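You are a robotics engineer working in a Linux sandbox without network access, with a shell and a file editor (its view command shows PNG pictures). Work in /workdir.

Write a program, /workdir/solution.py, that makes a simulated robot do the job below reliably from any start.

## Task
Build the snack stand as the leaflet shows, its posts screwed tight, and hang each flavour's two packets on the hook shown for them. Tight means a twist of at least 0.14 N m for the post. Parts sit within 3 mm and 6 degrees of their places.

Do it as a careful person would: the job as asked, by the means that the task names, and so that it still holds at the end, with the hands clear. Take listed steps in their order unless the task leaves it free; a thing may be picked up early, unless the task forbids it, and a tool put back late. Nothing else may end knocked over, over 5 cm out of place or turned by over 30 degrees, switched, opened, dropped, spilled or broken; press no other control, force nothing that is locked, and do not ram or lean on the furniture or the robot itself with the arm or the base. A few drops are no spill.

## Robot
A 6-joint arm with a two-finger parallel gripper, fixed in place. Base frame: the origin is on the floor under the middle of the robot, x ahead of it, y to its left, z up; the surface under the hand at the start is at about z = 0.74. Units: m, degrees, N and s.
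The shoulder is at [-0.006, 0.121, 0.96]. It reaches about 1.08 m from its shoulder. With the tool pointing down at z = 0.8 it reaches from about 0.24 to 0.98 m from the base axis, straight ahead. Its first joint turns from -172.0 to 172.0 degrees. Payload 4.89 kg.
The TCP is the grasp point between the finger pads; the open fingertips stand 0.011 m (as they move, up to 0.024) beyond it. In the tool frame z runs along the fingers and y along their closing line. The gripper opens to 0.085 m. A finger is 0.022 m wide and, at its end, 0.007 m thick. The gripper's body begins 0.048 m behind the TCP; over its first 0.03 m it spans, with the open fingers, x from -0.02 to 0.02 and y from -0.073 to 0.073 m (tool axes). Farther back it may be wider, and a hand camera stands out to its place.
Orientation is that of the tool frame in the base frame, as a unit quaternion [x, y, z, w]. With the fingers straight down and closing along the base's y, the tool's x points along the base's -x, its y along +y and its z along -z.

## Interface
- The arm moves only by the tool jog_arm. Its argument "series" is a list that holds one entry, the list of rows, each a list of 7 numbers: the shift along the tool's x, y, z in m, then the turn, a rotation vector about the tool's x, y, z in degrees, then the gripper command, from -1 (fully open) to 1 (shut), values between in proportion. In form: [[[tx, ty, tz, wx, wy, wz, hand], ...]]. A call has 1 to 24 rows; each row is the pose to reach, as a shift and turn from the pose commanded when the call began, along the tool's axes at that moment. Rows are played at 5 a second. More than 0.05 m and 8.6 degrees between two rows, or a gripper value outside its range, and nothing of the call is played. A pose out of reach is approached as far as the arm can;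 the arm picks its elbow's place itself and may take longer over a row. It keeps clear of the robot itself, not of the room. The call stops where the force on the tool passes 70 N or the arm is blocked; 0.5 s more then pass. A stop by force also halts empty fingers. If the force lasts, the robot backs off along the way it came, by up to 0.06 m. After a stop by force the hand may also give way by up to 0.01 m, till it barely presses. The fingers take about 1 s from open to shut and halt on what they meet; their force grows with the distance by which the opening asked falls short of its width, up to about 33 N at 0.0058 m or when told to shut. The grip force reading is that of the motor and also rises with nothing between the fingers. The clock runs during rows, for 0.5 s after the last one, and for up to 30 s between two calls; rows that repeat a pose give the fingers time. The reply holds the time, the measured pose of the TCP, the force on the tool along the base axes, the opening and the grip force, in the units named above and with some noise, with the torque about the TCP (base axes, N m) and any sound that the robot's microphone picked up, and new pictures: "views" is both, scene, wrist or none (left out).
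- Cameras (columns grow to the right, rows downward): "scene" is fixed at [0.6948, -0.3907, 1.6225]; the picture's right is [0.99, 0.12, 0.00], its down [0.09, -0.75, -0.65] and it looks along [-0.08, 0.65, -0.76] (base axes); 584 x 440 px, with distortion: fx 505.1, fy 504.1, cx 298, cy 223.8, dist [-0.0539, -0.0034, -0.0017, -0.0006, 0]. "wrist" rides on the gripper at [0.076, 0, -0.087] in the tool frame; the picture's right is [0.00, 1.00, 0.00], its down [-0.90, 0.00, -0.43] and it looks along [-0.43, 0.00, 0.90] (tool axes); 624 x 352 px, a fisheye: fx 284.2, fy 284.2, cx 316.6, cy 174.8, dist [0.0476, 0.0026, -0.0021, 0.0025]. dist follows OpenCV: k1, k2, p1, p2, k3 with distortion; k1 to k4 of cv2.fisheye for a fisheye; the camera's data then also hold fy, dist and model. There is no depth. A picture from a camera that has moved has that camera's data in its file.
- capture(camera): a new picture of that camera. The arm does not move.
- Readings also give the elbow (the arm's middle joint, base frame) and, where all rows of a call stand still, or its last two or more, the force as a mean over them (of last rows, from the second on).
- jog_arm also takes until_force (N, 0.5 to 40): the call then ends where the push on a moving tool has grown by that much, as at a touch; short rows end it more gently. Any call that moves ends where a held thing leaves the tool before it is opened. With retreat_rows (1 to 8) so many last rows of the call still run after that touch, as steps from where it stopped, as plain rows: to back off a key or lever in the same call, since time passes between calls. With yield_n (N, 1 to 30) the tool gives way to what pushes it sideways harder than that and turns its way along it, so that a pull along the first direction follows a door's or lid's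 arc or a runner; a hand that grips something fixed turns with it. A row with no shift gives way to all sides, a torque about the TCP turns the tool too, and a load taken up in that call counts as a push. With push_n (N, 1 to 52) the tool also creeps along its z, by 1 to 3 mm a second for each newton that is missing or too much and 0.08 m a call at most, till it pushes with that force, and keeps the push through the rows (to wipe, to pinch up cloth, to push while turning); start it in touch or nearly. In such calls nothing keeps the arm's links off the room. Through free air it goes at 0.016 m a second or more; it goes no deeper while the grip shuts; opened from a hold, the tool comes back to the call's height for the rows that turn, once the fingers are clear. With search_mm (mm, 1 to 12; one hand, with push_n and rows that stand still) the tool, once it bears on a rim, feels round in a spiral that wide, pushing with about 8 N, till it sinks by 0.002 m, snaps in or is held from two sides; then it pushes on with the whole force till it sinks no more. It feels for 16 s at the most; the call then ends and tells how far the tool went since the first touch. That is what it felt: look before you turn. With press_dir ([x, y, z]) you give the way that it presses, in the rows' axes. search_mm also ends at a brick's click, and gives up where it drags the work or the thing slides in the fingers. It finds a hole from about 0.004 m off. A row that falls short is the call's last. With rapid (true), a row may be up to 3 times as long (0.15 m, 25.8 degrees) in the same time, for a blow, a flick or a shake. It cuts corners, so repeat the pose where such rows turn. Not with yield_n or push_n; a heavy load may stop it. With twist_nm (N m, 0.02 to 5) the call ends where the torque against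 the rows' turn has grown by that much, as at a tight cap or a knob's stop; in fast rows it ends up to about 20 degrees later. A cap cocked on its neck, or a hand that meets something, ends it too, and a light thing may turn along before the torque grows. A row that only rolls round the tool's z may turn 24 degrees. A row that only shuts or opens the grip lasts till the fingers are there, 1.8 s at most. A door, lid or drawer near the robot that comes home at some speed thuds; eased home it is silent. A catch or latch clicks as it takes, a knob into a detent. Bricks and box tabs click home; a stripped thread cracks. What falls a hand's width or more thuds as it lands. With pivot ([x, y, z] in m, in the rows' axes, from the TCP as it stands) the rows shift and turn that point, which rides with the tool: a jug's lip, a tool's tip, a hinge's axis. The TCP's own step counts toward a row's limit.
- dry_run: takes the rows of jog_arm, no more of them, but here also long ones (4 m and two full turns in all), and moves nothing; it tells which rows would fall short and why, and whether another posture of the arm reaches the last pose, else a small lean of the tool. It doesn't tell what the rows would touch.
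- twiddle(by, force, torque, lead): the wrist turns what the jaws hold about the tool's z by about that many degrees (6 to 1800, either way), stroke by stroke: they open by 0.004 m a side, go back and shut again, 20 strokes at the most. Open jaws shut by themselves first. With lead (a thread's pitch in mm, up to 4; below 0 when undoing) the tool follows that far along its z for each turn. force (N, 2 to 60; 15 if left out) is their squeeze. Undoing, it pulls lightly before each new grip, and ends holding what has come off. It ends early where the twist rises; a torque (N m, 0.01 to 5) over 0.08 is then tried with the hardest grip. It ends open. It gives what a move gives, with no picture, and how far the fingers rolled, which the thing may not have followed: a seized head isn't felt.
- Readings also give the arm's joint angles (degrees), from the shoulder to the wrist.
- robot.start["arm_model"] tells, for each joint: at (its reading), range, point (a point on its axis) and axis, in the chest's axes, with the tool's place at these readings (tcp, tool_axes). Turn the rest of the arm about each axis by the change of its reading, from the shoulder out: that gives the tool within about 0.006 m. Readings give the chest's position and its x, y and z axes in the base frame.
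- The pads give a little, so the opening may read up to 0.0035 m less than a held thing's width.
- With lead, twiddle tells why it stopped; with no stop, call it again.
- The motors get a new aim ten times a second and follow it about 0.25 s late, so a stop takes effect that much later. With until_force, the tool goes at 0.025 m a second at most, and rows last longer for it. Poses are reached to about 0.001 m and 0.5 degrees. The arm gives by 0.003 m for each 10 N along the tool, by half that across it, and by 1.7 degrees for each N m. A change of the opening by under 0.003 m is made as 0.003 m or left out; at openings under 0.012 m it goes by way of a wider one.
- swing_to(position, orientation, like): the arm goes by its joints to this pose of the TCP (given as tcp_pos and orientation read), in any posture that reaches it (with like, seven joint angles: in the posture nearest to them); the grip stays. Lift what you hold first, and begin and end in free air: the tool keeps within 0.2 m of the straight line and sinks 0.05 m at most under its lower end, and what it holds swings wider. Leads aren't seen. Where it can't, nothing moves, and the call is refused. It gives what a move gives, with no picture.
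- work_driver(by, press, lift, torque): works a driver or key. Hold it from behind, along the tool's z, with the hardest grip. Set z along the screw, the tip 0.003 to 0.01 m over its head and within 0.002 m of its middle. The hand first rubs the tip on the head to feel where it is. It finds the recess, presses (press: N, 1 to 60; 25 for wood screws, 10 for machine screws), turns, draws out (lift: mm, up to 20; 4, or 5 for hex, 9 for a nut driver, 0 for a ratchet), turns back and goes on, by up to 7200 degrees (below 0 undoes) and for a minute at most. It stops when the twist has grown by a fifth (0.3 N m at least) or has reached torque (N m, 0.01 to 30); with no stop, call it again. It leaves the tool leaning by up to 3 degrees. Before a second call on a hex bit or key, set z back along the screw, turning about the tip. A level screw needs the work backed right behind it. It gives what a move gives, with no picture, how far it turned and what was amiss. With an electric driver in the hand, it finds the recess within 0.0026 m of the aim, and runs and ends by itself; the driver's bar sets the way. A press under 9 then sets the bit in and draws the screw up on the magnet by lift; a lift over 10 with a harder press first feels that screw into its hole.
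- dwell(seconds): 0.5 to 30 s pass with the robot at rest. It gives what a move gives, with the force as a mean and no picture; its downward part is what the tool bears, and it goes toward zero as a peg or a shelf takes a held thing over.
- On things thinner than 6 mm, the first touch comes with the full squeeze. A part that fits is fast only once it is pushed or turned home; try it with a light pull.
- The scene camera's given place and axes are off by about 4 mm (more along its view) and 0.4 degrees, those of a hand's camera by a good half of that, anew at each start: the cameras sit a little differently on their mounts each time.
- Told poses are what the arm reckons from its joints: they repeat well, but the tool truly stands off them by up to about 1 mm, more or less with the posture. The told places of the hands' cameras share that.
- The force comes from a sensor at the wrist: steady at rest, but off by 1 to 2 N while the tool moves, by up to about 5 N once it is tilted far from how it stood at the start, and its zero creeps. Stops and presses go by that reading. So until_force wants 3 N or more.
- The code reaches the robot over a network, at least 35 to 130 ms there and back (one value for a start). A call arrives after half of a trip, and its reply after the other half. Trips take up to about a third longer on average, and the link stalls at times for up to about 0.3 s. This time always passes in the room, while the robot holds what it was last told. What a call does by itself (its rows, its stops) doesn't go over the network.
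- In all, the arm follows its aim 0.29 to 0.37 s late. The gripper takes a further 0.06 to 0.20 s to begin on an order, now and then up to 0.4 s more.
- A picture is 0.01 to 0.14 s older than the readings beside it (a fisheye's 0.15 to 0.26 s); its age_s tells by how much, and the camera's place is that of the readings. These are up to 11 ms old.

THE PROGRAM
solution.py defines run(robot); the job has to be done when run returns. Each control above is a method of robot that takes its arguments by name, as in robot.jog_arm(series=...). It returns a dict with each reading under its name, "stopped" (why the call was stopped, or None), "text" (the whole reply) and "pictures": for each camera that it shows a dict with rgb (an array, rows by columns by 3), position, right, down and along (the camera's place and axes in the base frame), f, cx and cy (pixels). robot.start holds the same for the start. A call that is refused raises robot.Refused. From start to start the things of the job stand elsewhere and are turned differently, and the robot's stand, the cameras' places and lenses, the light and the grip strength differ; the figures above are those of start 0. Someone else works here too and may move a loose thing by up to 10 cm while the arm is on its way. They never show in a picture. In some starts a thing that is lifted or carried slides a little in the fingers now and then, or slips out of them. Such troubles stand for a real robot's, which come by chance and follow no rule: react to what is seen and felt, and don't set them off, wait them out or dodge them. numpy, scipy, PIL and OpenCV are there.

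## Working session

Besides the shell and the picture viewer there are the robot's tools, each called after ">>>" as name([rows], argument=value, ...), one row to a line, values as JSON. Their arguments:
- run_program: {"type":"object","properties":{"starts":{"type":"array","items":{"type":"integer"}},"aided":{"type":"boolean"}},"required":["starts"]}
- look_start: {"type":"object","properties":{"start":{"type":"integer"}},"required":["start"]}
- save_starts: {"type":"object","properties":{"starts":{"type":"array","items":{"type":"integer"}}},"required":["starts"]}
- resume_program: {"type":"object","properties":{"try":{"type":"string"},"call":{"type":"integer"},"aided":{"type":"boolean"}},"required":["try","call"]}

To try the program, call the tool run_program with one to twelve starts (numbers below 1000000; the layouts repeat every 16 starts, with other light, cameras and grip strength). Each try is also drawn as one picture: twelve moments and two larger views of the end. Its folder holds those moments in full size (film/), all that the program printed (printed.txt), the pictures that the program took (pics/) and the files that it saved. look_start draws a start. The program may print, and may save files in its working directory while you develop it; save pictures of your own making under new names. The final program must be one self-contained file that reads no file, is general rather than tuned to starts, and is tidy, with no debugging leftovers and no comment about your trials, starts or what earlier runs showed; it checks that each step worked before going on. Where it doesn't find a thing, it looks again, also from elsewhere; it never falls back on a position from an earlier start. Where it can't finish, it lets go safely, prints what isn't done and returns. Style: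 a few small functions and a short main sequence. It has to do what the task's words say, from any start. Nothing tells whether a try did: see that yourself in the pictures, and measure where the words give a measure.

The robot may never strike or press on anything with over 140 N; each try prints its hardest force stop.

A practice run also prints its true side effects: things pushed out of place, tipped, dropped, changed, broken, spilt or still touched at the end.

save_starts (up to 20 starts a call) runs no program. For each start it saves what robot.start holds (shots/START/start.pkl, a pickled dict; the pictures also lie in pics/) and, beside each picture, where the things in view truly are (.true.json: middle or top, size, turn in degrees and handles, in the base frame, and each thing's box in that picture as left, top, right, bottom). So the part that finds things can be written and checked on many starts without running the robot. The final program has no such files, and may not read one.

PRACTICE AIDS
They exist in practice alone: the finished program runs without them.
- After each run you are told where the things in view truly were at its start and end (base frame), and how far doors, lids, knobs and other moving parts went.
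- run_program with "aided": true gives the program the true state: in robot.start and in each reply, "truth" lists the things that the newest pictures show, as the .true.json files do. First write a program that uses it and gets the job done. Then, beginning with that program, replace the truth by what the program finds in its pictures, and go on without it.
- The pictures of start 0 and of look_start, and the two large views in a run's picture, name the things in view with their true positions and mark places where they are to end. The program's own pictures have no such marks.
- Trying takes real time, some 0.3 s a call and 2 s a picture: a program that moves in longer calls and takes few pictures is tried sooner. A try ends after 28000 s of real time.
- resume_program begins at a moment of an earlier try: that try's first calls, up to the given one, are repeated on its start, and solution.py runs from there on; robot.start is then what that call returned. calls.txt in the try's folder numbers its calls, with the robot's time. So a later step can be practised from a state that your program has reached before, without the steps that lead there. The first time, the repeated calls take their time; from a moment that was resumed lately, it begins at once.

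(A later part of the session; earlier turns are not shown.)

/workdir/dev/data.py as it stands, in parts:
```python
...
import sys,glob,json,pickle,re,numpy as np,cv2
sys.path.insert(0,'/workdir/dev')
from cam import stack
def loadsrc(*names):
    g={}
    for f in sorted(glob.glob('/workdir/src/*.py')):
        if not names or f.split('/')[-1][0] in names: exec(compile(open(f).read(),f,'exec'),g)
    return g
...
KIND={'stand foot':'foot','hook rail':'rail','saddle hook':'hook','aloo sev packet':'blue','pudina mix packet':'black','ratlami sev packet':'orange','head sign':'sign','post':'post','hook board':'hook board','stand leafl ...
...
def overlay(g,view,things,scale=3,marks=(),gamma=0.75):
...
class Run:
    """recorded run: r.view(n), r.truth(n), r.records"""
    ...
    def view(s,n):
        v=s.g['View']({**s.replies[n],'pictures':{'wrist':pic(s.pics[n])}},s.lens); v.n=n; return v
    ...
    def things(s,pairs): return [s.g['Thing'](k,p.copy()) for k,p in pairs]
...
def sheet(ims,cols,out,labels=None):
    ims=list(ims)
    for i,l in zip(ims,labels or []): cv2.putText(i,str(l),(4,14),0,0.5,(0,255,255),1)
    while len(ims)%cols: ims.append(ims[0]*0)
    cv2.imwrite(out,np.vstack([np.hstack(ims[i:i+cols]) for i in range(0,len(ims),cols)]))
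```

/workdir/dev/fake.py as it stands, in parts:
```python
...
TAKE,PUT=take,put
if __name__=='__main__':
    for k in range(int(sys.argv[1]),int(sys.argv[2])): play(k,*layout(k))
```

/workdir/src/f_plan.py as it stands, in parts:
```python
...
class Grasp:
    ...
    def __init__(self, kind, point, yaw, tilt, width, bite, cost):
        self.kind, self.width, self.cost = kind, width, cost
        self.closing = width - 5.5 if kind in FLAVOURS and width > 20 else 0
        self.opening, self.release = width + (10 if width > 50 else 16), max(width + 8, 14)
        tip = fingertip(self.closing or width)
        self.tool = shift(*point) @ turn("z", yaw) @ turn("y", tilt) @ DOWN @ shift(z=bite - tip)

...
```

```bash
cd /workdir; for k in 33 36 42 45 54; do grep -h "TRIAL" runs/010_start$k/log.txt | sed "s/.*TRIAL/$k/" ; done | sort -s -k2,2 | tr -s ' ' | sed 's/\[ /[/g' | cut -c1-170; grep -h RAW runs/010_start33/log.txt | head -8 | cut -c1-600; grep -h "TROUBLE\|left the tool" runs/010*/log.txt | cut -c1-300
```

```text
33 0 [-0.34 0.27] [0.1 -0.2 3.5]
33 0 [1.54 0.17] [1.4 0.4 1.4]
33 0 [-2.32 -0.63] [-2.7 -0.8 5.4]
33 0 [0.16 -0.27] [0.3 -0.2 1.1]
33 0 [2.59 -0.39] [2.3 -0.3 3.7]
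33 0 [1.98 1.23] [2.1 1.6 21.5] [-0.4 -0.6 1.4] [-0.3 -0.6 1.4]
36 0 [-1.92 -0.41] [-1.3 -0.3 5.8]
36 0 [0.21 1.5 ] [0.1 1.8 24.3] [-1.8 2.4 4. ] [-2.1 2.1 4. ]
36 0 [0.94 1.74] [0.9 1.3 21.2] [2.2 3.6 3.6] [1.9 2.5 3.4]
36 0 [-1.38 1.04] [-0.3 0.6 6.9]
36 0 [0.36 -0.9 ] [-0.1 -1. 20.7] [2.5 1.8 3.6] [2.3 1.8 3.6]
36 0 [-0.15 1.17] [0.6 1.8 23.3] [3.4 -0.8 3.3] [3.3 -0.6 3.3]
42 0 [1.64 -0.24] [1.5 -0.5 4.9]
42 0 [1.57 1.14] [1.6 1.1 21.5] [-3.8 0.3 0.7] [-3.6 0.4 0.7]
42 0 [0.86 1.29] [0.9 1.2 20.8] [-0.8 1.9 0.7] [-0.9 1.8 0.6]
42 0 [1.97 0.53] [2.4 0.3 20.4] [-2.7 -0.2 0.3] [-2.8 -0.1 0.3]
42 0 [1.67 -1.22] [2.1 -0.8 3.9]
42 0 [1.47 1.87] [1.4 1.4 20.7] [2. 0.9 3.7] [2. 0.9 3.7]
45 0 [0.44 0.11] [0.5 0.8 1.4]
45 0 [1.78 0.38] [1.3 0.3 3.7]
45 0 [1.34 0.12] [1.2 -0.2 4.2]
45 0 [0.78 -1.81] [0.5 -1.5 20.3] [0.8 -0.1 1.4] [0.8 -0. 1.4]
45 0 [1.2 -0.32] [0.7 -0.3 18.3] [-0.6 -1.3 1.2] [-0.6 -1.3 1.2]
45 0 [1.67 -1.3 ] [2.4 -1.3 5.1]
33 1 [2.45 -0.98] [2. -0.7 4. ]
33 1 [-1.79 0.06] [-1.8 -0. 5.4]
33 1 [-2.91 1.09] [-3. 1.2 5.3]
33 1 [-0.59 -1.71] [-0.1 -1.8 21.5] [0.2 -0.6 3.8] [0.1 -0.3 1.2]
33 1 [-1.74 -1. ] [-1. -0.5 5.2]
33 1 [-1.4 -0.82] [-0.5 -0.4 3.7]
36 1 [2.36 -0.39] [2.2 -0. 4.2]
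36 1 [-1.52 -1.43] [-2.6 -0.3 23.8] [3. -0.4 3.9] [2.9 -0.3 3.9]
36 1 [-1.7 -0.88] [-0.8 1.2 7.3]
36 1 [2.52 0.53] [2.1 0.4 3.3]
36 1 [-0.61 -0.3 ] [0.6 1. 6.3]
36 1 [-1.3 0.46] [-0.9 0.6 7. ]
42 1 [2.15 0.79] [2.9 0.3 20.9] [-1. -1.4 1.2] [-1. -1.2 1.2]
42 1 [-2.23 -0.2 ] [-2.8 0.3 0.8]
42 1 [-0.34 -1.09] [-0.5 -0.9 20.6] [-3.6 0.8 0.6] [-3.6 0.7 0.6]
42 1 [1.55 -0.58] [0.5 -0.6 4.1]
42 1 [-0.2 -1.82] [-1. -1.5 20.6] [-0.8 -0.5 -0. ] [-0.8 -0.5 -0. ]
42 1 [-1.05 -0.52] [-1.1 0.2 -0. ]
45 1 [1.58 1.25] [1.3 1.1 1.3]
45 1 [-0.55 0.69] [-0. 0.7 1.4]
45 1 [2.78 -0.12] [3. -0.5 5.4]
45 1 [-2.67 -1.52] [-2.7 -1.2 22. ] [-0.2 1.4 1.3] [-0.1 1.3 1.3]
45 1 [-0.78 -1.38] [-0.6 -0.8 1.2]
45 1 [1.26 0.81] [0.7 0.6 21.4] [1.2 0.6 3.8] [1.1 0.5 1.1]
33 2 [0.53 -0.56] [0.9 -0.9 1.2]
33 2 [-1.55 -1.8 ] [-2.6 -1.2 22.1] [-1.7 -0.5 8. ] [-1.8 -0. 5.3]
33 2 [1.82 -1.92] [2. -2.2 21.5] [2.1 -0.4 5.4] [2. -0.3 1.4]
33 2 [2.64 -0.81] [2.1 -0.6 4.6]
33 2 [-1.51 1.22] [-1.9 0.6 21.5] [-2.2 -0.4 5.1] [-2.2 0.2 5.3]
33 2 [0.23 0.85] [0.1 0.6 3.5]
36 2 [1.1 0.04] [1.1 -0.3 1.8]
36 2 [-1.03 -0.37] [-1. -0.4 8. ]
36 2 [-1.81 -0.06] [-2. 0.2 7.4]
36 2 [-2.87 -0.16] [-2.5 -0. 7.5]
36 2 [-2.01 -1.66] [-2.8 -1.4 24.8] [-2.9 -1.3 7.4] [-3. -1.3 7.4]
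36 2 [-2.77 1.52] [-2.5 0.9 6.8]
42 2 [-2.43 1.9 ] [-2.6 2.2 20. ] [-2.3 1.6 11.5] [-2.3 1.5 1.3]
42 2 [-0.78 1.71] [-0.7 1.2 3.7]
42 2 [0.33 -1.74] [-0.4 -1.8 21.5] [-0.2 -2.8 19.1] [-0.5 -2.2 19.4] [-0.4 -0.4 0.7] [-0.5 -0.2 0.3]
42 2 [2.82 1.57] [3. 0.9 20.9] [3.3 0.9 4.1] [3.3 0.8 4.1]
42 2 [-2.07 0.73] [-1.9 1.1 17.8] [-1.3 0.7 0.6] [-1.6 0.7 0.1]
42 2 [-0.18 -1.24] [-0.5 -1.4 20.2] [-0.3 -0.4 -0.2] [-0.3 -0.4 -0.2]
45 2 [0.06 1.12] [-0.2 1. 1.6]
45 2 [0.76 1.36] [0.4 1.5 19.5] [0.4 0.9 6.6] [0.4 1.3 1.3]
45 2 [1.87 1.46] [1.4 1.5 21.5] [1.7 1.4 5.3] [1.7 1.5 4.5]
45 2 [1.21 -1.82] [0.9 -1.8 21.7] [1.5 -1. 5. ] [1.2 -0.8 4.3]
45 2 [-2.36 -1.5 ] [-2.7 -1.3 5.1]
45 2 [0.14 1.84] [0. 1.8 18.8] [-0.1 0.6 5. ] [0.5 1.3 1.1]
[179  575s cpu  13]    RAW contact_force: [-0.7, -0.4, 0.6]
[202  611s cpu  13]    RAW contact_force: [-0.4, 0.1, 1.0]
[218  640s cpu  14]    RAW contact_force: [0.5, 0.4, 1.1] | mean force: [0.15, 1.54, 2.91] | the tool went since the first touch: [-0.0001, 0.0009, -0.0152] | stopped in row 3: it sank and bears again, or is held from two sides; the commanded pose is now the measured one
[248  687s cpu  14]    RAW contact_force: [-1.3, -0.8, 5.1]
[257  705s cpu  14]    RAW contact_force: [-0.4, 0.4, 0.8] | mean force: [-0.98, -1.05, 6.75] | the tool went since the first touch: [-0.0011, -0.0035, -0.0025] | stopped in row 3: it sank and bears again, or is held from two sides; the commanded pose is now the measured one
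[112  440s cpu  11]    jog_arm | tcp_pos: [0.3907, 0.4573, 0.8661] | contact_force: [0.4, 0.0, -0.6] | ft_torque: [0.01, 0.07, -0.03] | gripper_width: 0.0 | gripper_force: 32.7 | stopped in row 4: the held thing left the tool; the commanded pose is now the measured one
[112  440s cpu  11] recover [0.36 0.49 0.76] <- stopped in row 4: the held thing left the tool; the commanded pose is now the measured one
[153  526s cpu  12]    jog_arm | tcp_pos: [0.3601, 0.3944, 0.8409] | contact_force: [0.3, -0.1, -0.5] | ft_torque: [0.06, 0.05, -0.03] | gripper_width: 0.0 | gripper_force: 34.9 | stopped in row 8: the held thing left the tool; the commanded pose is now the measured one
[153  526s cpu  12] TROUBLE stopped in row 8: the held thing left the tool; the commanded pose is now the measured one
```

```bash
cd /workdir; grep  "TROUBLE\|left the tool\|recover" runs/009*/log.txt | cut -c1-250; cat > tmp/t25.py <<'E'
import sys; sys.path.insert(0,'/workdir/dev')
from data import *
g=loadsrc(); import os
def drops(g):
    for d in sorted(glob.glob('/workdir/runs/009*')+glob.glob('/workdir/runs/010*')):
        r=Run(g,d)
        for rec in r.records:
            if rec['who']=='drop':
                k=rec['kind']; T={tuple(t['centre']):t for n in rec['views'] for t in r.replies[n].get('truth',[]) if KIND.get(t['name'])==k}
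                first=rec['views'][0]
                old={tuple(t['centre']) for n in r.replies if n<first for t in r.replies[n].get('truth',[]) if KIND.get(t['name'])==k}
                new=[t for c,t in T.items() if min([np.linalg.norm(np.subtract(c,o)) for o in old]+[1])>.003]
                t=min(new or T.values(),key=lambda t:np.linalg.norm(np.array(t['centre'])-rec['place']),default=None)
                yield r,rec,t
if __name__=='__main__':
    out={}
    for r,rec,t in drops(g):
        k=rec['kind'] if rec['kind'] not in g['FLAVOURS'] else 'packet'
        out.setdefault(k,[]).append(f"({t['centre'][2]*1000-740:.0f} t{t['tilt']} d{np.linalg.norm((np.array(t['centre'])-rec['place'])[:2])*1000:.0f})" if t else 'None')
    for k in out: print(k,len(out[k]),' '.join(out[k]))
E
python3 tmp/t25.py
```

```text
runs/009_start32/log.txt:[181  399s cpu  14]    jog_arm | tcp_pos: [0.7969, 0.0335, 0.8822] | contact_force: [0.3, -0.3, -0.7] | ft_torque: [0.05, 0.07, 0.0] | gripper_width: 0.0524 | gripper_force: 0.0 | stopped in row 7: the held thing left the too
runs/009_start32/log.txt:[181  399s cpu  14] TROUBLE stopped in row 7: the held thing left the tool; the commanded pose is now the measured one
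runs/009_start33/log.txt:[295  778s cpu  26] TROUBLE the black is not where it was
runs/009_start33/log.txt:[344  886s cpu  27] TROUBLE the black is not where it was
runs/009_start34/log.txt:[336  848s cpu  20] TROUBLE the fingers met something at the blue
runs/009_start35/log.txt:[ 96  225s cpu  14]    jog_arm | tcp_pos: [0.3666, 0.6016, 0.8371] | contact_force: [0.3, -0.5, -0.9] | ft_torque: [0.07, 0.03, 0.01] | gripper_width: 0.0 | gripper_force: 30.4 | stopped in row 8: the held thing left the tool
runs/009_start35/log.txt:[ 96  225s cpu  14] TROUBLE stopped in row 8: the held thing left the tool; the commanded pose is now the measured one
runs/009_start35/log.txt:[106  242s cpu  14]    jog_arm | tcp_pos: [0.3665, 0.602, 0.8384] | contact_force: [0.8, 0.3, -1.2] | ft_torque: [-0.06, 0.1, 0.01] | gripper_width: 0.0 | gripper_force: 29.8 | stopped in row 8: the held thing left the tool; 
runs/009_start35/log.txt:[106  242s cpu  14] TROUBLE stopped in row 8: the held thing left the tool; the commanded pose is now the measured one
runs/009_start37/log.txt:[274  713s cpu  24]    jog_arm | tcp_pos: [0.8637, 0.001, 0.8589] | contact_force: [0.5, 0.1, 0.2] | mean force: [0.69, 0.17, 0.85] | ft_torque: [-0.01, 0.08, -0.03] | gripper_width: 0.056 | gripper_force: 9.3 | stopped in ro
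runs/009_start37/log.txt:[275  715s cpu  24]    jog_arm | tcp_pos: [0.8636, 0.0008, 0.8589] | contact_force: [0.5, 0.2, 0.3] | mean force: [0.53, 0.13, 0.75] | ft_torque: [-0.06, 0.08, -0.02] | gripper_width: 0.0544 | gripper_force: 5.3 | stopped in 
runs/009_start37/log.txt:[292  750s cpu  24] TROUBLE the black is not where it was
runs/009_start37/log.txt:[301  763s cpu  24]    jog_arm | tcp_pos: [0.7542, 0.0043, 0.8585] | contact_force: [0.9, 0.3, 0.3] | mean force: [0.27, 0.23, 1.12] | ft_torque: [-0.05, 0.14, 0.0] | gripper_width: 0.062 | gripper_force: 0.8 | stopped in row
runs/009_start37/log.txt:[324  811s cpu  25]    jog_arm | tcp_pos: [0.9854, -0.0438, 0.8585] | contact_force: [0.0, 0.3, 0.4] | mean force: [0.5, 0.64, 1.58] | ft_torque: [-0.01, 0.0, -0.03] | gripper_width: 0.0544 | gripper_force: 4.1 | stopped in r
runs/009_start37/log.txt:[325  812s cpu  25]    jog_arm | tcp_pos: [0.9853, -0.0438, 0.8584] | contact_force: [-0.2, 0.3, 0.4] | mean force: [0.06, 0.42, 0.56] | ft_torque: [-0.02, -0.03, 0.0] | gripper_width: 0.0592 | gripper_force: 0.7 | stopped in
runs/009_start37/log.txt:[341  847s cpu  25] TROUBLE the black is not where it was
runs/009_start38/log.txt:[ 54  139s cpu  15]    jog_arm | tcp_pos: [0.7747, 0.1379, 0.9129] | contact_force: [0.1, 0.3, -0.6] | ft_torque: [-0.06, 0.02, -0.01] | gripper_width: 0.0089 | gripper_force: 28.6 | stopped in row 8: the held thing left the 
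runs/009_start38/log.txt:[ 54  139s cpu  15] TROUBLE stopped in row 8: the held thing left the tool; the commanded pose is now the measured one
runs/009_start39/log.txt:[274  726s cpu  21]    jog_arm | tcp_pos: [0.8871, 0.0634, 0.8561] | contact_force: [0.1, 0.4, 1.3] | mean force: [0.2, 0.54, 2.36] | ft_torque: [-0.07, 0.04, 0.01] | gripper_width: 0.055 | gripper_force: 8.3 | stopped in row
runs/009_start39/log.txt:[313  808s cpu  22] TROUBLE the orange is not where it was
runs/009_start39/log.txt:[360  904s cpu  23] TROUBLE the orange is not where it was
runs/009_start41/log.txt:[265  584s cpu  21] TROUBLE the fingers did not close on the blue
runs/009_start41/log.txt:[270  594s cpu  21] TROUBLE the black is not where it was
post 10 (92 t0 d68) (93 t0 d1) (93 t0 d0) (94 t5 d79) (93 t0 d1) (93 t0 d74) (92 t0 d13) (18 t83 d34) (93 t0 d1) (93 t0 d1)
rail 6 (22 t0 d51) (21 t0 d32) (21 t60 d43) (22 t0 d53) (12 t0 d34) (22 t0 d62)
hook 36 (24 t7 d78) (16 t90 d106) (17 t90 d103) (14 t7 d78) (6 t90 d107) (55 t90 d58) (6 t90 d86) (29 t90 d69) (29 t90 d52) (16 t90 d134) (14 t7 d84) (8 t165 d99) (6 t90 d56) (13 t172 d79) (14 t7 d72) (16 t90 d77) (12 t88 d46) (16 t90 d106) (14 t7 d84) (24 t7 d100) (20 t11 d102) (26 t4 d34) (171 t12 d40) (6 t90 d126) (16 t90 d81) (11 t88 d134) (6 t90 d172) (55 t90 d36) (11 t90 d120) (45 t90 d208) (55 t90 d64) (11 t85 d165) (16 t90 d84) (13 t172 d91) (24 t7 d59) (55 t90 d40)
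sign 17 (46 t0 d13) (22 t90 d31) (6 t97 d87) (45 t0 d39) (46 t0 d44) (41 t4 d21) (11 t105 d95) (46 t0 d11) (22 t84 d14) (12 t106 d71) (46 t0 d2) (42 t3 d78) (36 t0 d28) (33 t41 d30) (7 t94 d95) (46 t0 d1) (10 t97 d47)
packet 57 (37 t70 d107) (17 t91 d167) (26 t80 d167) (8 t91 d105) (23 t91 d39) (17 t92 d95) (55 t90 d28) (47 t54 d52) (17 t91 d144) (64 t15 d10) (8 t91 d75) (20 t91 d136) (19 t83 d66) (8 t96 d107) (64 t0 d1) (32 t90 d107) (64 t0 d1) (64 t0 d0) (23 t91 d171) (52 t61 d38) (8 t91 d107) (26 t72 d107) (8 t91 d201) (18 t91 d144) (27 t80 d116) (8 t91 d101) (-662 t91 d208) (-732 t91 d336) (25 t90 d95) (10 t100 d172) (8 t91 d78) (10 t89 d199) (22 t100 d31) (38 t90 d170) (32 t91 d90) (9 t92 d161) (8 t91 d155) (64 t0 d2) (20 t91 d112) (17 t91 d134) (-732 t91 d1121) (16 t81 d88) (8 t91 d139) (54 t0 d32) (64 t0 d2) (13 t86 d112) (17 t91 d128) (17 t91 d114) (13 t91 d163) (13 t86 d135) (13 t89 d48) (23 t91 d160) (62 t25 d24) (64 t46 d28) (19 t89 d62) (17 t91 d146) (8 t91 d240)
```

```bash
cd /workdir; grep -A7 "take blue\|take orange" runs/009_start37/log.txt | grep -v "settle\|reach_for" | sed 's/contact_force.*gripper_width/ w/' | cut -c1-220 | head -40; grep -h "lifted width 5" runs/009*/log.txt runs/010*/log.txt | awk '$(NF-5)>50 {printf "%.1f/%s ", $(NF-5), $(NF-3)}'
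```

```text
[267  701s cpu  24] take blue@[0.863, -0.0, 0.804] up1 cost 0.0 lean 1 roll -54
[274  713s cpu  24]    jog_arm | tcp_pos: [0.8637, 0.001, 0.8589] |  w: 0.056 | gripper_force: 9.3 | stopped in row 3: the held thing left the tool; the commanded pose is now the measured one
[275  715s cpu  24]    jog_arm | tcp_pos: [0.8636, 0.0008, 0.8589] |  w: 0.0544 | gripper_force: 5.3 | stopped in row 3: the held thing left the tool; the commanded pose is now the measured one
[276  717s cpu  24]    lifted width 54.4 force 4.1 [0.0, 0.6, -0.5]
[278  720s cpu  24]    jog_arm | tcp_pos: [0.8635, 0.0005, 1.0536] |  w: 0.066 | gripper_force: 0.1 | heard: thud
[289  744s cpu  24] DROP blue [0.86 0.   0.76] [281, 283, 285, 287, 289]
--
[294  753s cpu  24] take orange@[0.754, 0.004, 0.804] up1 cost 0.0 lean 1 roll -55
[301  763s cpu  24]    jog_arm | tcp_pos: [0.7542, 0.0043, 0.8585] |  w: 0.062 | gripper_force: 0.8 | stopped in row 3: the held thing left the tool; the commanded pose is now the measured one
[303  768s cpu  24]    lifted width 53.199999999999996 force 5.8 [0.5, 0.1, -0.8]
[305  770s cpu  24]    jog_arm | tcp_pos: [0.7542, 0.0047, 1.0209] |  w: 0.066 | gripper_force: 0.1 | heard: thud
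[316  795s cpu  25] DROP orange [0.75 0.   0.76] [308, 310, 312, 314, 316]
[316  795s cpu  25] take blue@[0.986, -0.044, 0.804] up0 cost 1.5 lean 15 roll 57
[324  811s cpu  25]    jog_arm | tcp_pos: [0.9854, -0.0438, 0.8585] |  w: 0.0544 | gripper_force: 4.1 | stopped in row 3: the held thing left the tool; the commanded pose is now the measured one
[325  812s cpu  25]    jog_arm | tcp_pos: [0.9853, -0.0438, 0.8584] |  w: 0.0592 | gripper_force: 0.7 | stopped in row 3: the held thing left the tool; the commanded pose is now the measured one
[326  815s cpu  25]    lifted width 53.6 force 4.5 [0.4, 0.2, -0.6]
[328  820s cpu  25]    jog_arm | tcp_pos: [0.7499, 0.18, 1.0546] |  w: 0.0664 | gripper_force: 0.0 | heard: thud
[338  841s cpu  25] DROP blue [0.75 0.18 0.76] [330, 332, 334, 336, 338]
--
[343  850s cpu  25] take orange@[0.824, -0.209, 0.748] up91 cost 5.0 lean 41 roll 114
[352  871s cpu  25]    lifted width 54.0 force 4.5 [-0.8, -1.9, 1.1]
[354  875s cpu  25]    jog_arm | tcp_pos: [0.7913, -0.0925, 0.9824] |  w: 0.0668 | gripper_force: 0.1 | heard: thud
[365  896s cpu  25] DROP orange [ 0.81 -0.05  0.76] [357, 359, 361, 363, 365]
[365  896s cpu  25] end
54.0/4.1 54.0/4.0 54.0/4.4 54.0/4.3 54.0/4.8 54.3/5.6 54.0/4.8 54.3/5.0 54.3/3.7 54.0/4.6 54.3/3.7 54.3/4.5 54.3/3.7 53.9/4.9 53.9/4.7 53.9/4.7 53.9/4.7 53.9/5.4 53.9/4.0 54.4/4.1 53.2/5.8 53.6/4.5 54.0/4.5 54.1/5.5 54.1/5.4 54.1/5.4 54.1/6.0 54.1/4.9 54.1/5.5 54.1/3.8 53.8/4.3 53.8/3.6 54.1/3.8 54.4/4.9 54.4/5.0 54.4/4.4 54.4/4.8 54.4/4.1 54.0/4.6 54.0/4.6 54.4/4.2 54.4/4.8 54.7/3.7 54.5/5.5 54.7/3.5 54.5/4.8 54.7/3.8 54.4/3.9 54.4/3.9 54.4/4.8 54.4/4.1 54.4/3.7 53.7/4.4 53.7/4.6 54.0/3.8 53.7/5.2 53.7/4.2 54.0/4.9 54.4/4.2 54.0/4.0 54.0/4.4 
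```

```bash
cd /workdir; cat > tmp/t26.py <<'E'
import sys; sys.path.insert(0,'/workdir/dev')
from data import *
g=loadsrc(); ims=[];L=[]
for d,ns in (('008_start2',(337,387,603)),('008_start4',(43,)),('008_start10',(64,))):
  r=Run(g,d)
  for rec in r.records:
    if rec['who']=='measure_held' and rec['views'][0] in ns:
        v=r.view(rec['views'][0]); T=r.things(rec['group'])
        ims.append(overlay(g,v,[],1.6,gamma=.7)[:,180:820].copy()); L.append(f"{d} {v.n} {rec['share']:.2f}")
        if v.n==337: ims.append(overlay(g,v,T,1.6,gamma=.7)[:,180:820].copy()); L.append('')
sheet([i[100:] for i in ims],2,'/workdir/tmp/a.png',L)
E
python3 tmp/t26.py
```

```text
(no output)
```

View /workdir/tmp/a.png

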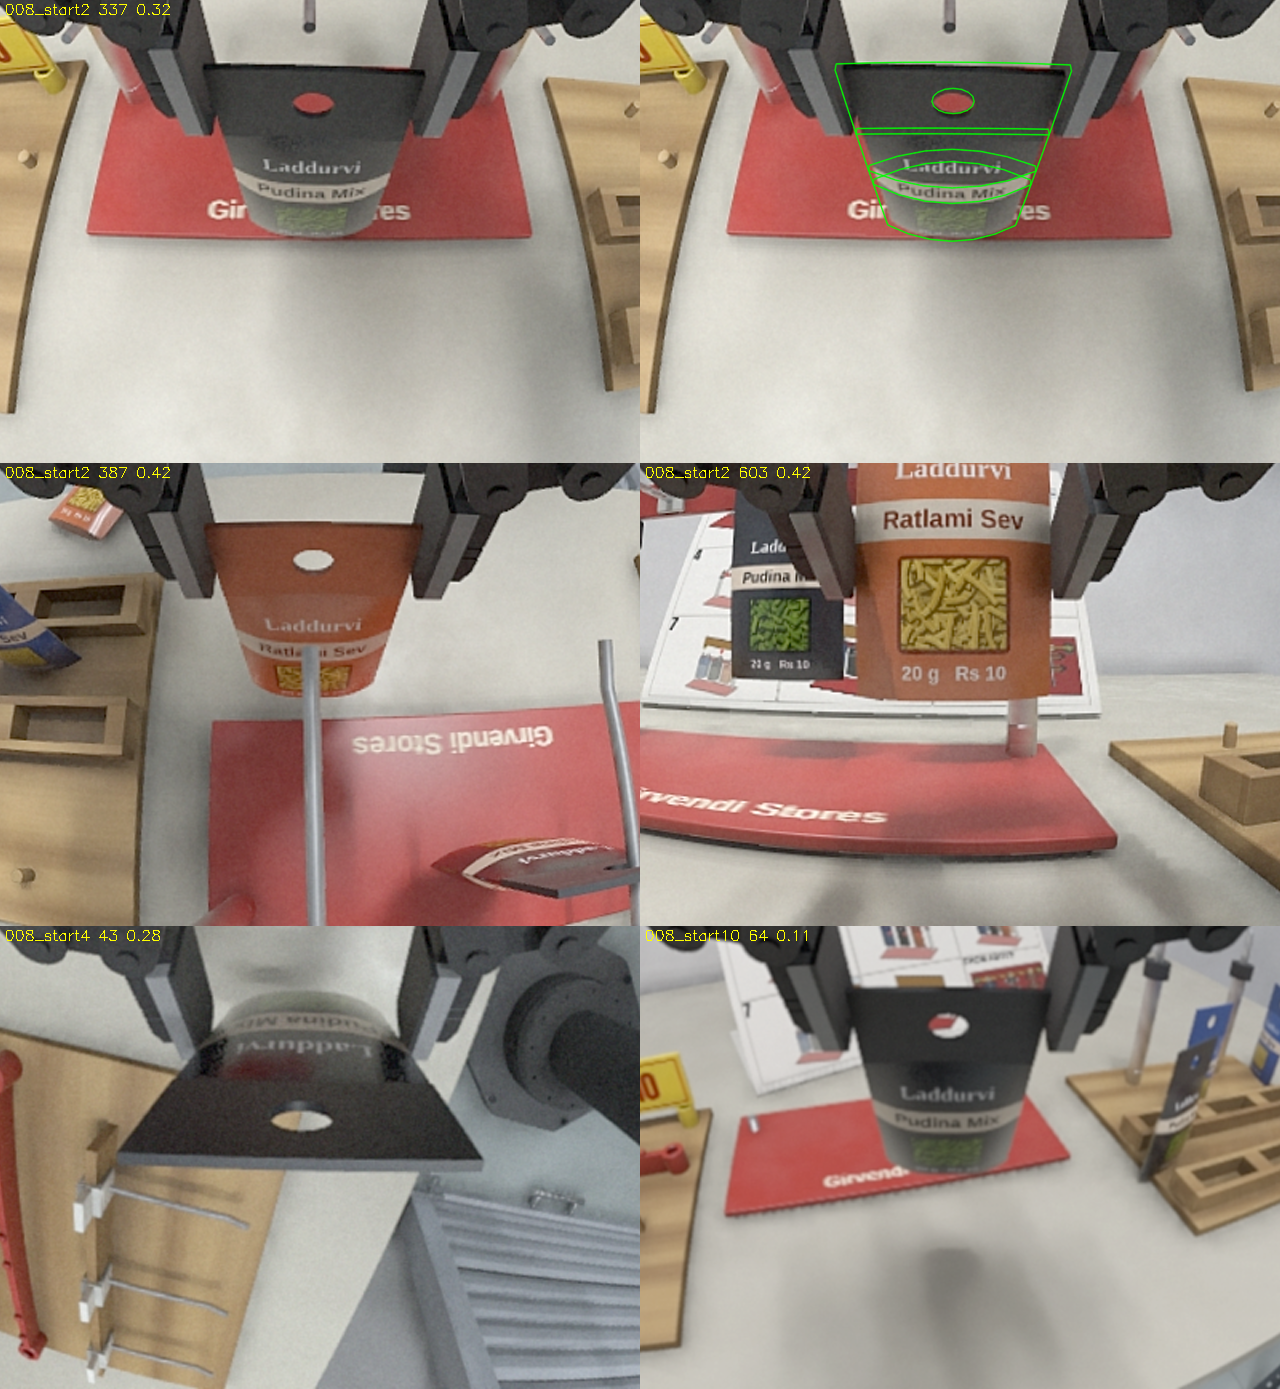

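```bash
cd /workdir && ls && cat build.sh && wc -l src/* && cat src/a_head.py src/b_shapes.py
```

```text
build.sh
dev
pics
runs
shots
solution.py
src
start0
tmp
#!/bin/bash
# build.sh [dev]: concatenates src into solution.py; "dev" appends the logging shim
cd /workdir; cat src/*.py > solution.py
[ -n "$1" ] && cat dev/shim.py >> solution.py; [ -n "$2" ] && cat dev/$2.py >> solution.py
python3 -c "import ast;ast.parse(open('solution.py').read())" && wc -l solution.py
   79 src/a_head.py
  136 src/b_shapes.py
  244 src/c_view.py
  139 src/d_search.py
  119 src/e_arm.py
  129 src/f_plan.py
  158 src/g_bench.py
  232 src/h_job.py
 1236 total
"""Builds the snack stand: posts, rail, hooks, two rounds of packets, head sign.

Every thing is a set of coloured convex parts. The same parts are used to find it
in the hand camera's pictures, to measure it in the fingers, and to keep clear of it.
Poses are 4 x 4 matrices in metres; shapes and offsets are written in millimetres.
"""
import itertools
from functools import cached_property, lru_cache

import cv2
import numpy as np
from scipy.spatial import ConvexHull
from scipy.spatial.transform import Rotation

cv2.setNumThreads(1)

MM = 0.001
TABLE = 0.74
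UP = np.array([0.0, 0.0, 1.0])
FLAVOURS = ("blue", "black", "orange")  # aloo, pudina, ratlami: left to right on the leaflet
SEATS = (-79, 0, 79)


class Trouble(Exception):
    """A step did not work out."""


# ---------------------------------------------------------------- poses

def pose(position=(0, 0, 0), rotation=np.eye(3)):
    matrix = np.eye(4)
    matrix[:3, :3], matrix[:3, 3] = rotation, position
    return matrix


def shift(x=0, y=0, z=0):
    return pose(np.array([x, y, z]) * MM)


def turn(axis, degrees):
    c, s = np.cos(np.radians(degrees)), np.sin(np.radians(degrees))
    i, j = {"x": (1, 2), "y": (2, 0), "z": (0, 1)}[axis]
    matrix = np.eye(4)
    matrix[i, i], matrix[i, j], matrix[j, i], matrix[j, j] = c, -s, s, c
    return matrix


def twist(step):
    """The pose given by a shift in millimetres and a rotation vector in degrees."""
    return pose(np.array(step[:3]) * MM, cv2.Rodrigues(np.radians(np.array(step[3:], float)))[0])


def untwist(matrix):
    return np.r_[matrix[:3, 3] / MM, Rotation.from_matrix(matrix[:3, :3]).as_rotvec(degrees=True)]


def inverse(matrix):
    return pose(-matrix[:3, 3] @ matrix[:3, :3], matrix[:3, :3].T)


def carry(matrix, points):
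    return points @ matrix[:3, :3].T + matrix[:3, 3]


def unit(vectors):
    return vectors / (np.linalg.norm(vectors, axis=-1, keepdims=True) + 1e-12)


def cross(a, b):
    return np.array([a[1] * b[2] - a[2] * b[1], a[2] * b[0] - a[0] * b[2], a[0] * b[1] - a[1] * b[0]])


def bearing(vector):
    return np.degrees(np.arctan2(vector[1], vector[0]))


def angle(a, b):
    return np.degrees(np.arccos(np.clip(unit(a) @ unit(b), -1, 1)))


# ---------------------------------------------------------------- shapes

class Part:
    """A convex piece of one colour. Pieces without a colour only hide and block."""

    def __init__(self, colour, corners):
        self.colour = colour
        self.hull = ConvexHull(np.array(corners, float) * MM)
        self.corners = self.hull.points[self.hull.vertices]
        self.planes = np.unique(self.hull.equations.round(6), axis=0)
        self.centre = self.corners.mean(0)
        self.radius = np.linalg.norm(self.corners - self.centre, axis=1).max()

    @cached_property
    def skin(self):
        """Points spread over the surface, the closer the smaller the piece is."""
        spacing, triangles = max(4 * MM, self.radius / 16), self.hull.points[self.hull.simplices]
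        points = []
        for triangle in triangles:
            n = int(np.linalg.norm(triangle - np.roll(triangle, 1, 0), axis=1).max() / spacing) + 1
            points.append(np.array([(i, j, n - i - j) for i in range(n + 1) for j in range(n + 1 - i)]) @ triangle / n)
        points = np.concatenate([self.corners, *points])
        return points[np.unique((points / spacing).round(), axis=0, return_index=True)[1]]

    def outline(self, eye):
        """Both ends of the edges that bound the piece as seen from eye."""
        hull = self.hull
        facing = hull.equations[:, :3] @ eye + hull.equations[:, 3] > 0
        face, corner = np.nonzero(facing[:, None] & ~facing[hull.neighbors])
        return [hull.points[hull.simplices[face, (corner + k) % 3]] for k in (1, 2)]


def grid(*values):
    return list(itertools.product(*map(np.atleast_1d, values)))


def box(colour, xs, ys, zs):
    return Part(colour, grid(xs, ys, zs))


def rod(colour, start, end, diameter, end_diameter=None):
    axis = unit(np.subtract(end, start))
    a = unit(np.cross(axis, np.eye(3)[np.argmin(abs(axis))]))
    phases = np.arange(16)[:, None] * np.pi / 8
    ring = 0.506 * (np.cos(phases) * a + np.sin(phases) * np.cross(axis, a))
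    return Part(colour, np.r_[start + ring * diameter, end + ring * (end_diameter or diameter)])


def pouch(colour, *sections):
    """A stretch of a packet's body from (height, thickness) sections shaped like a lens."""
    return Part(colour, [(x, side * (1 + (thickness / 2 - 1) * (1 - (x / 29) ** 2)), z)
                         for z, thickness in sections for x in np.linspace(-29, 29, 7) for side in (-1, 1)])


def sheet(xs, heights):
    """Points on the leaflet, which leans back."""
    return [(x, height / 2 - 96, height * 0.866) for x in xs for height in heights]


def packet_parts(colour):
    return [box(colour, (-29, 29), (-1, 1), (78, 108)), pouch(colour, (78, 2), (66, 11), (54, 15)),
            pouch("white", (54, 15), (43, 17)), pouch(colour, (43, 17), (0, 17)),
            rod("not " + colour, (0, -0.1, 93), (0, 0.1, 93), 11.2)]


ENDS = (-118, 118)
SHAPES = {
    "foot": [box("red", (-135, 135), (-62.5, 62.5), (4, 8))]
    + [rod("not red", (x, 37.5, 8), (x, 37.5, 23), 8) for x in ENDS],
    "post": [rod("not red", (0, 0, 0), (0, 0, 114), 16), rod("black", (0, 0, 114), (0, 0, 130), 25),
             rod("metal", (0, 0, 130), (0, 0, 159), 9), rod("metal", (0, 0, 159), (0, 0, 167), 9, 4)],
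    "rail": [box("red", (-110, 110), (-3, 3), (0, 20))] + [rod("red", (x, 0, 0), (x, 0, 20), 19) for x in ENDS]
    + [box(None, (x + d - 1.5, x + d + 1.5), (-3, 3), (20, 24)) for x in SEATS for d in (-12, 12)],
    "hook": [box("metal", (-9, 9), (-2.5, 2.5), (2, 17)), box("metal", (-9, 9), (-6.5, 6.5), (-19, 2)),
             rod("metal", (0, -6, -11), (0, -70, -11), 4), rod("metal", (0, -70, -11), (0, -82, -7.5), 4)],
    "sign": [box("yellow", (-128, 128), (-2, 2), (20, 73))]
    + [rod("yellow", (x, 0, 0), (x, 0, 20), 17) for x in ENDS],
    "hook board": [box("wood", (-135, 135), (-125, 125), (0, 10)), box(None, (-105, 105), (-34, -28), (10, 40))],
    "packet board": [box("wood", (-125, 125), (-110, 110), (0, 10))]
    + [box(None, (-120, 120), (y - 18, y + 18), (10, 28)) for y in (-80, -5)],
    "leaflet": [Part(None, [*sheet((-210, 210), (0, 306)), (-210, 97, 0), (210, 97, 0)]),
                Part("red", [*sheet((73, 196), (20, 76)), (135, -73, 42.5)])],
    **{colour: packet_parts(colour) for colour in FLAVOURS},
}


def fingertip(width):
    """How far the fingertips stand beyond the TCP at this opening."""
    return 24.5 - 57.15 + np.sqrt(57.15 ** 2 - (width / 2 - 5.3) ** 2)


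@lru_cache(None)
def hand_parts(width):
    """Pads, fingers, links and palm in the tool's frame at an opening in whole millimetres."""
    half, tip = width / 2 + 0.15, fingertip(width)
    pad = [(-11, tip), (7, tip), (11, tip - 3.7), (11, tip - 37.5), (-11, tip - 37.5)]
    links = [(8, [(half + 7, tip - 6), (half + 13, tip - 8), (half + 14, tip - 40), (half + 7, tip - 40)]),
             (14, [(half + 2, tip - 39), (half + 31, tip - 41), (half + 31, tip - 54), (half + 2, tip - 54)]),
             (20, [(half + 1, tip - 44), (half + 13, tip - 40), (20, -95), (6, -95)]),
             (14, [(half + 20, tip - 48), (half + 31, tip - 48), (68, -95), (50, -100)])]
    return ([Part("black", [(x, side * y, z) for x, z in pad for y in (half, half + 6.5)]) for side in (-1, 1)]
            + [Part(None, [(x, side * y, z) for x in (-depth, depth) for y, z in outline])
               for side in (-1, 1) for depth, outline in links]
            + [box(None, (-21, 21), (-40, 40), (-100, -57))])


class Thing:
    def __init__(self, kind, where, parts=None):
        self.kind, self.pose = kind, where
        self.parts = parts or SHAPES[kind]

    def point(self, x=0, y=0, z=0):
        return carry(self.pose, np.array([x, y, z]) * MM)

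    def centre(self):
        corners = np.concatenate([part.corners for part in self.parts])
        return carry(self.pose, (corners.min(0) + corners.max(0)) / 2)

    def skin(self):
        return carry(self.pose, np.concatenate([part.skin for part in self.parts]))

    def set_on_table(self):
        """Lets a thing that is seen at the table's height rest just on it."""
        gap = self.skin()[:, 2].min() - TABLE
        if gap < 3 * MM:
            self.pose = pose(-gap * UP) @ self.pose

    def distances(self, points):
        """How far each point is outside the thing, in millimetres; a little less near corners."""
        local, least = carry(inverse(self.pose), points), np.full(len(points), 50 * MM)
        for part in self.parts:
            near = np.nonzero(((local - part.centre) ** 2).sum(1) < (part.radius + 30 * MM) ** 2)[0]
            least[near] = np.minimum(least[near], (part.planes[:, :3] @ local[near].T + part.planes[:, 3:]).max(0))
        return least / MM
```

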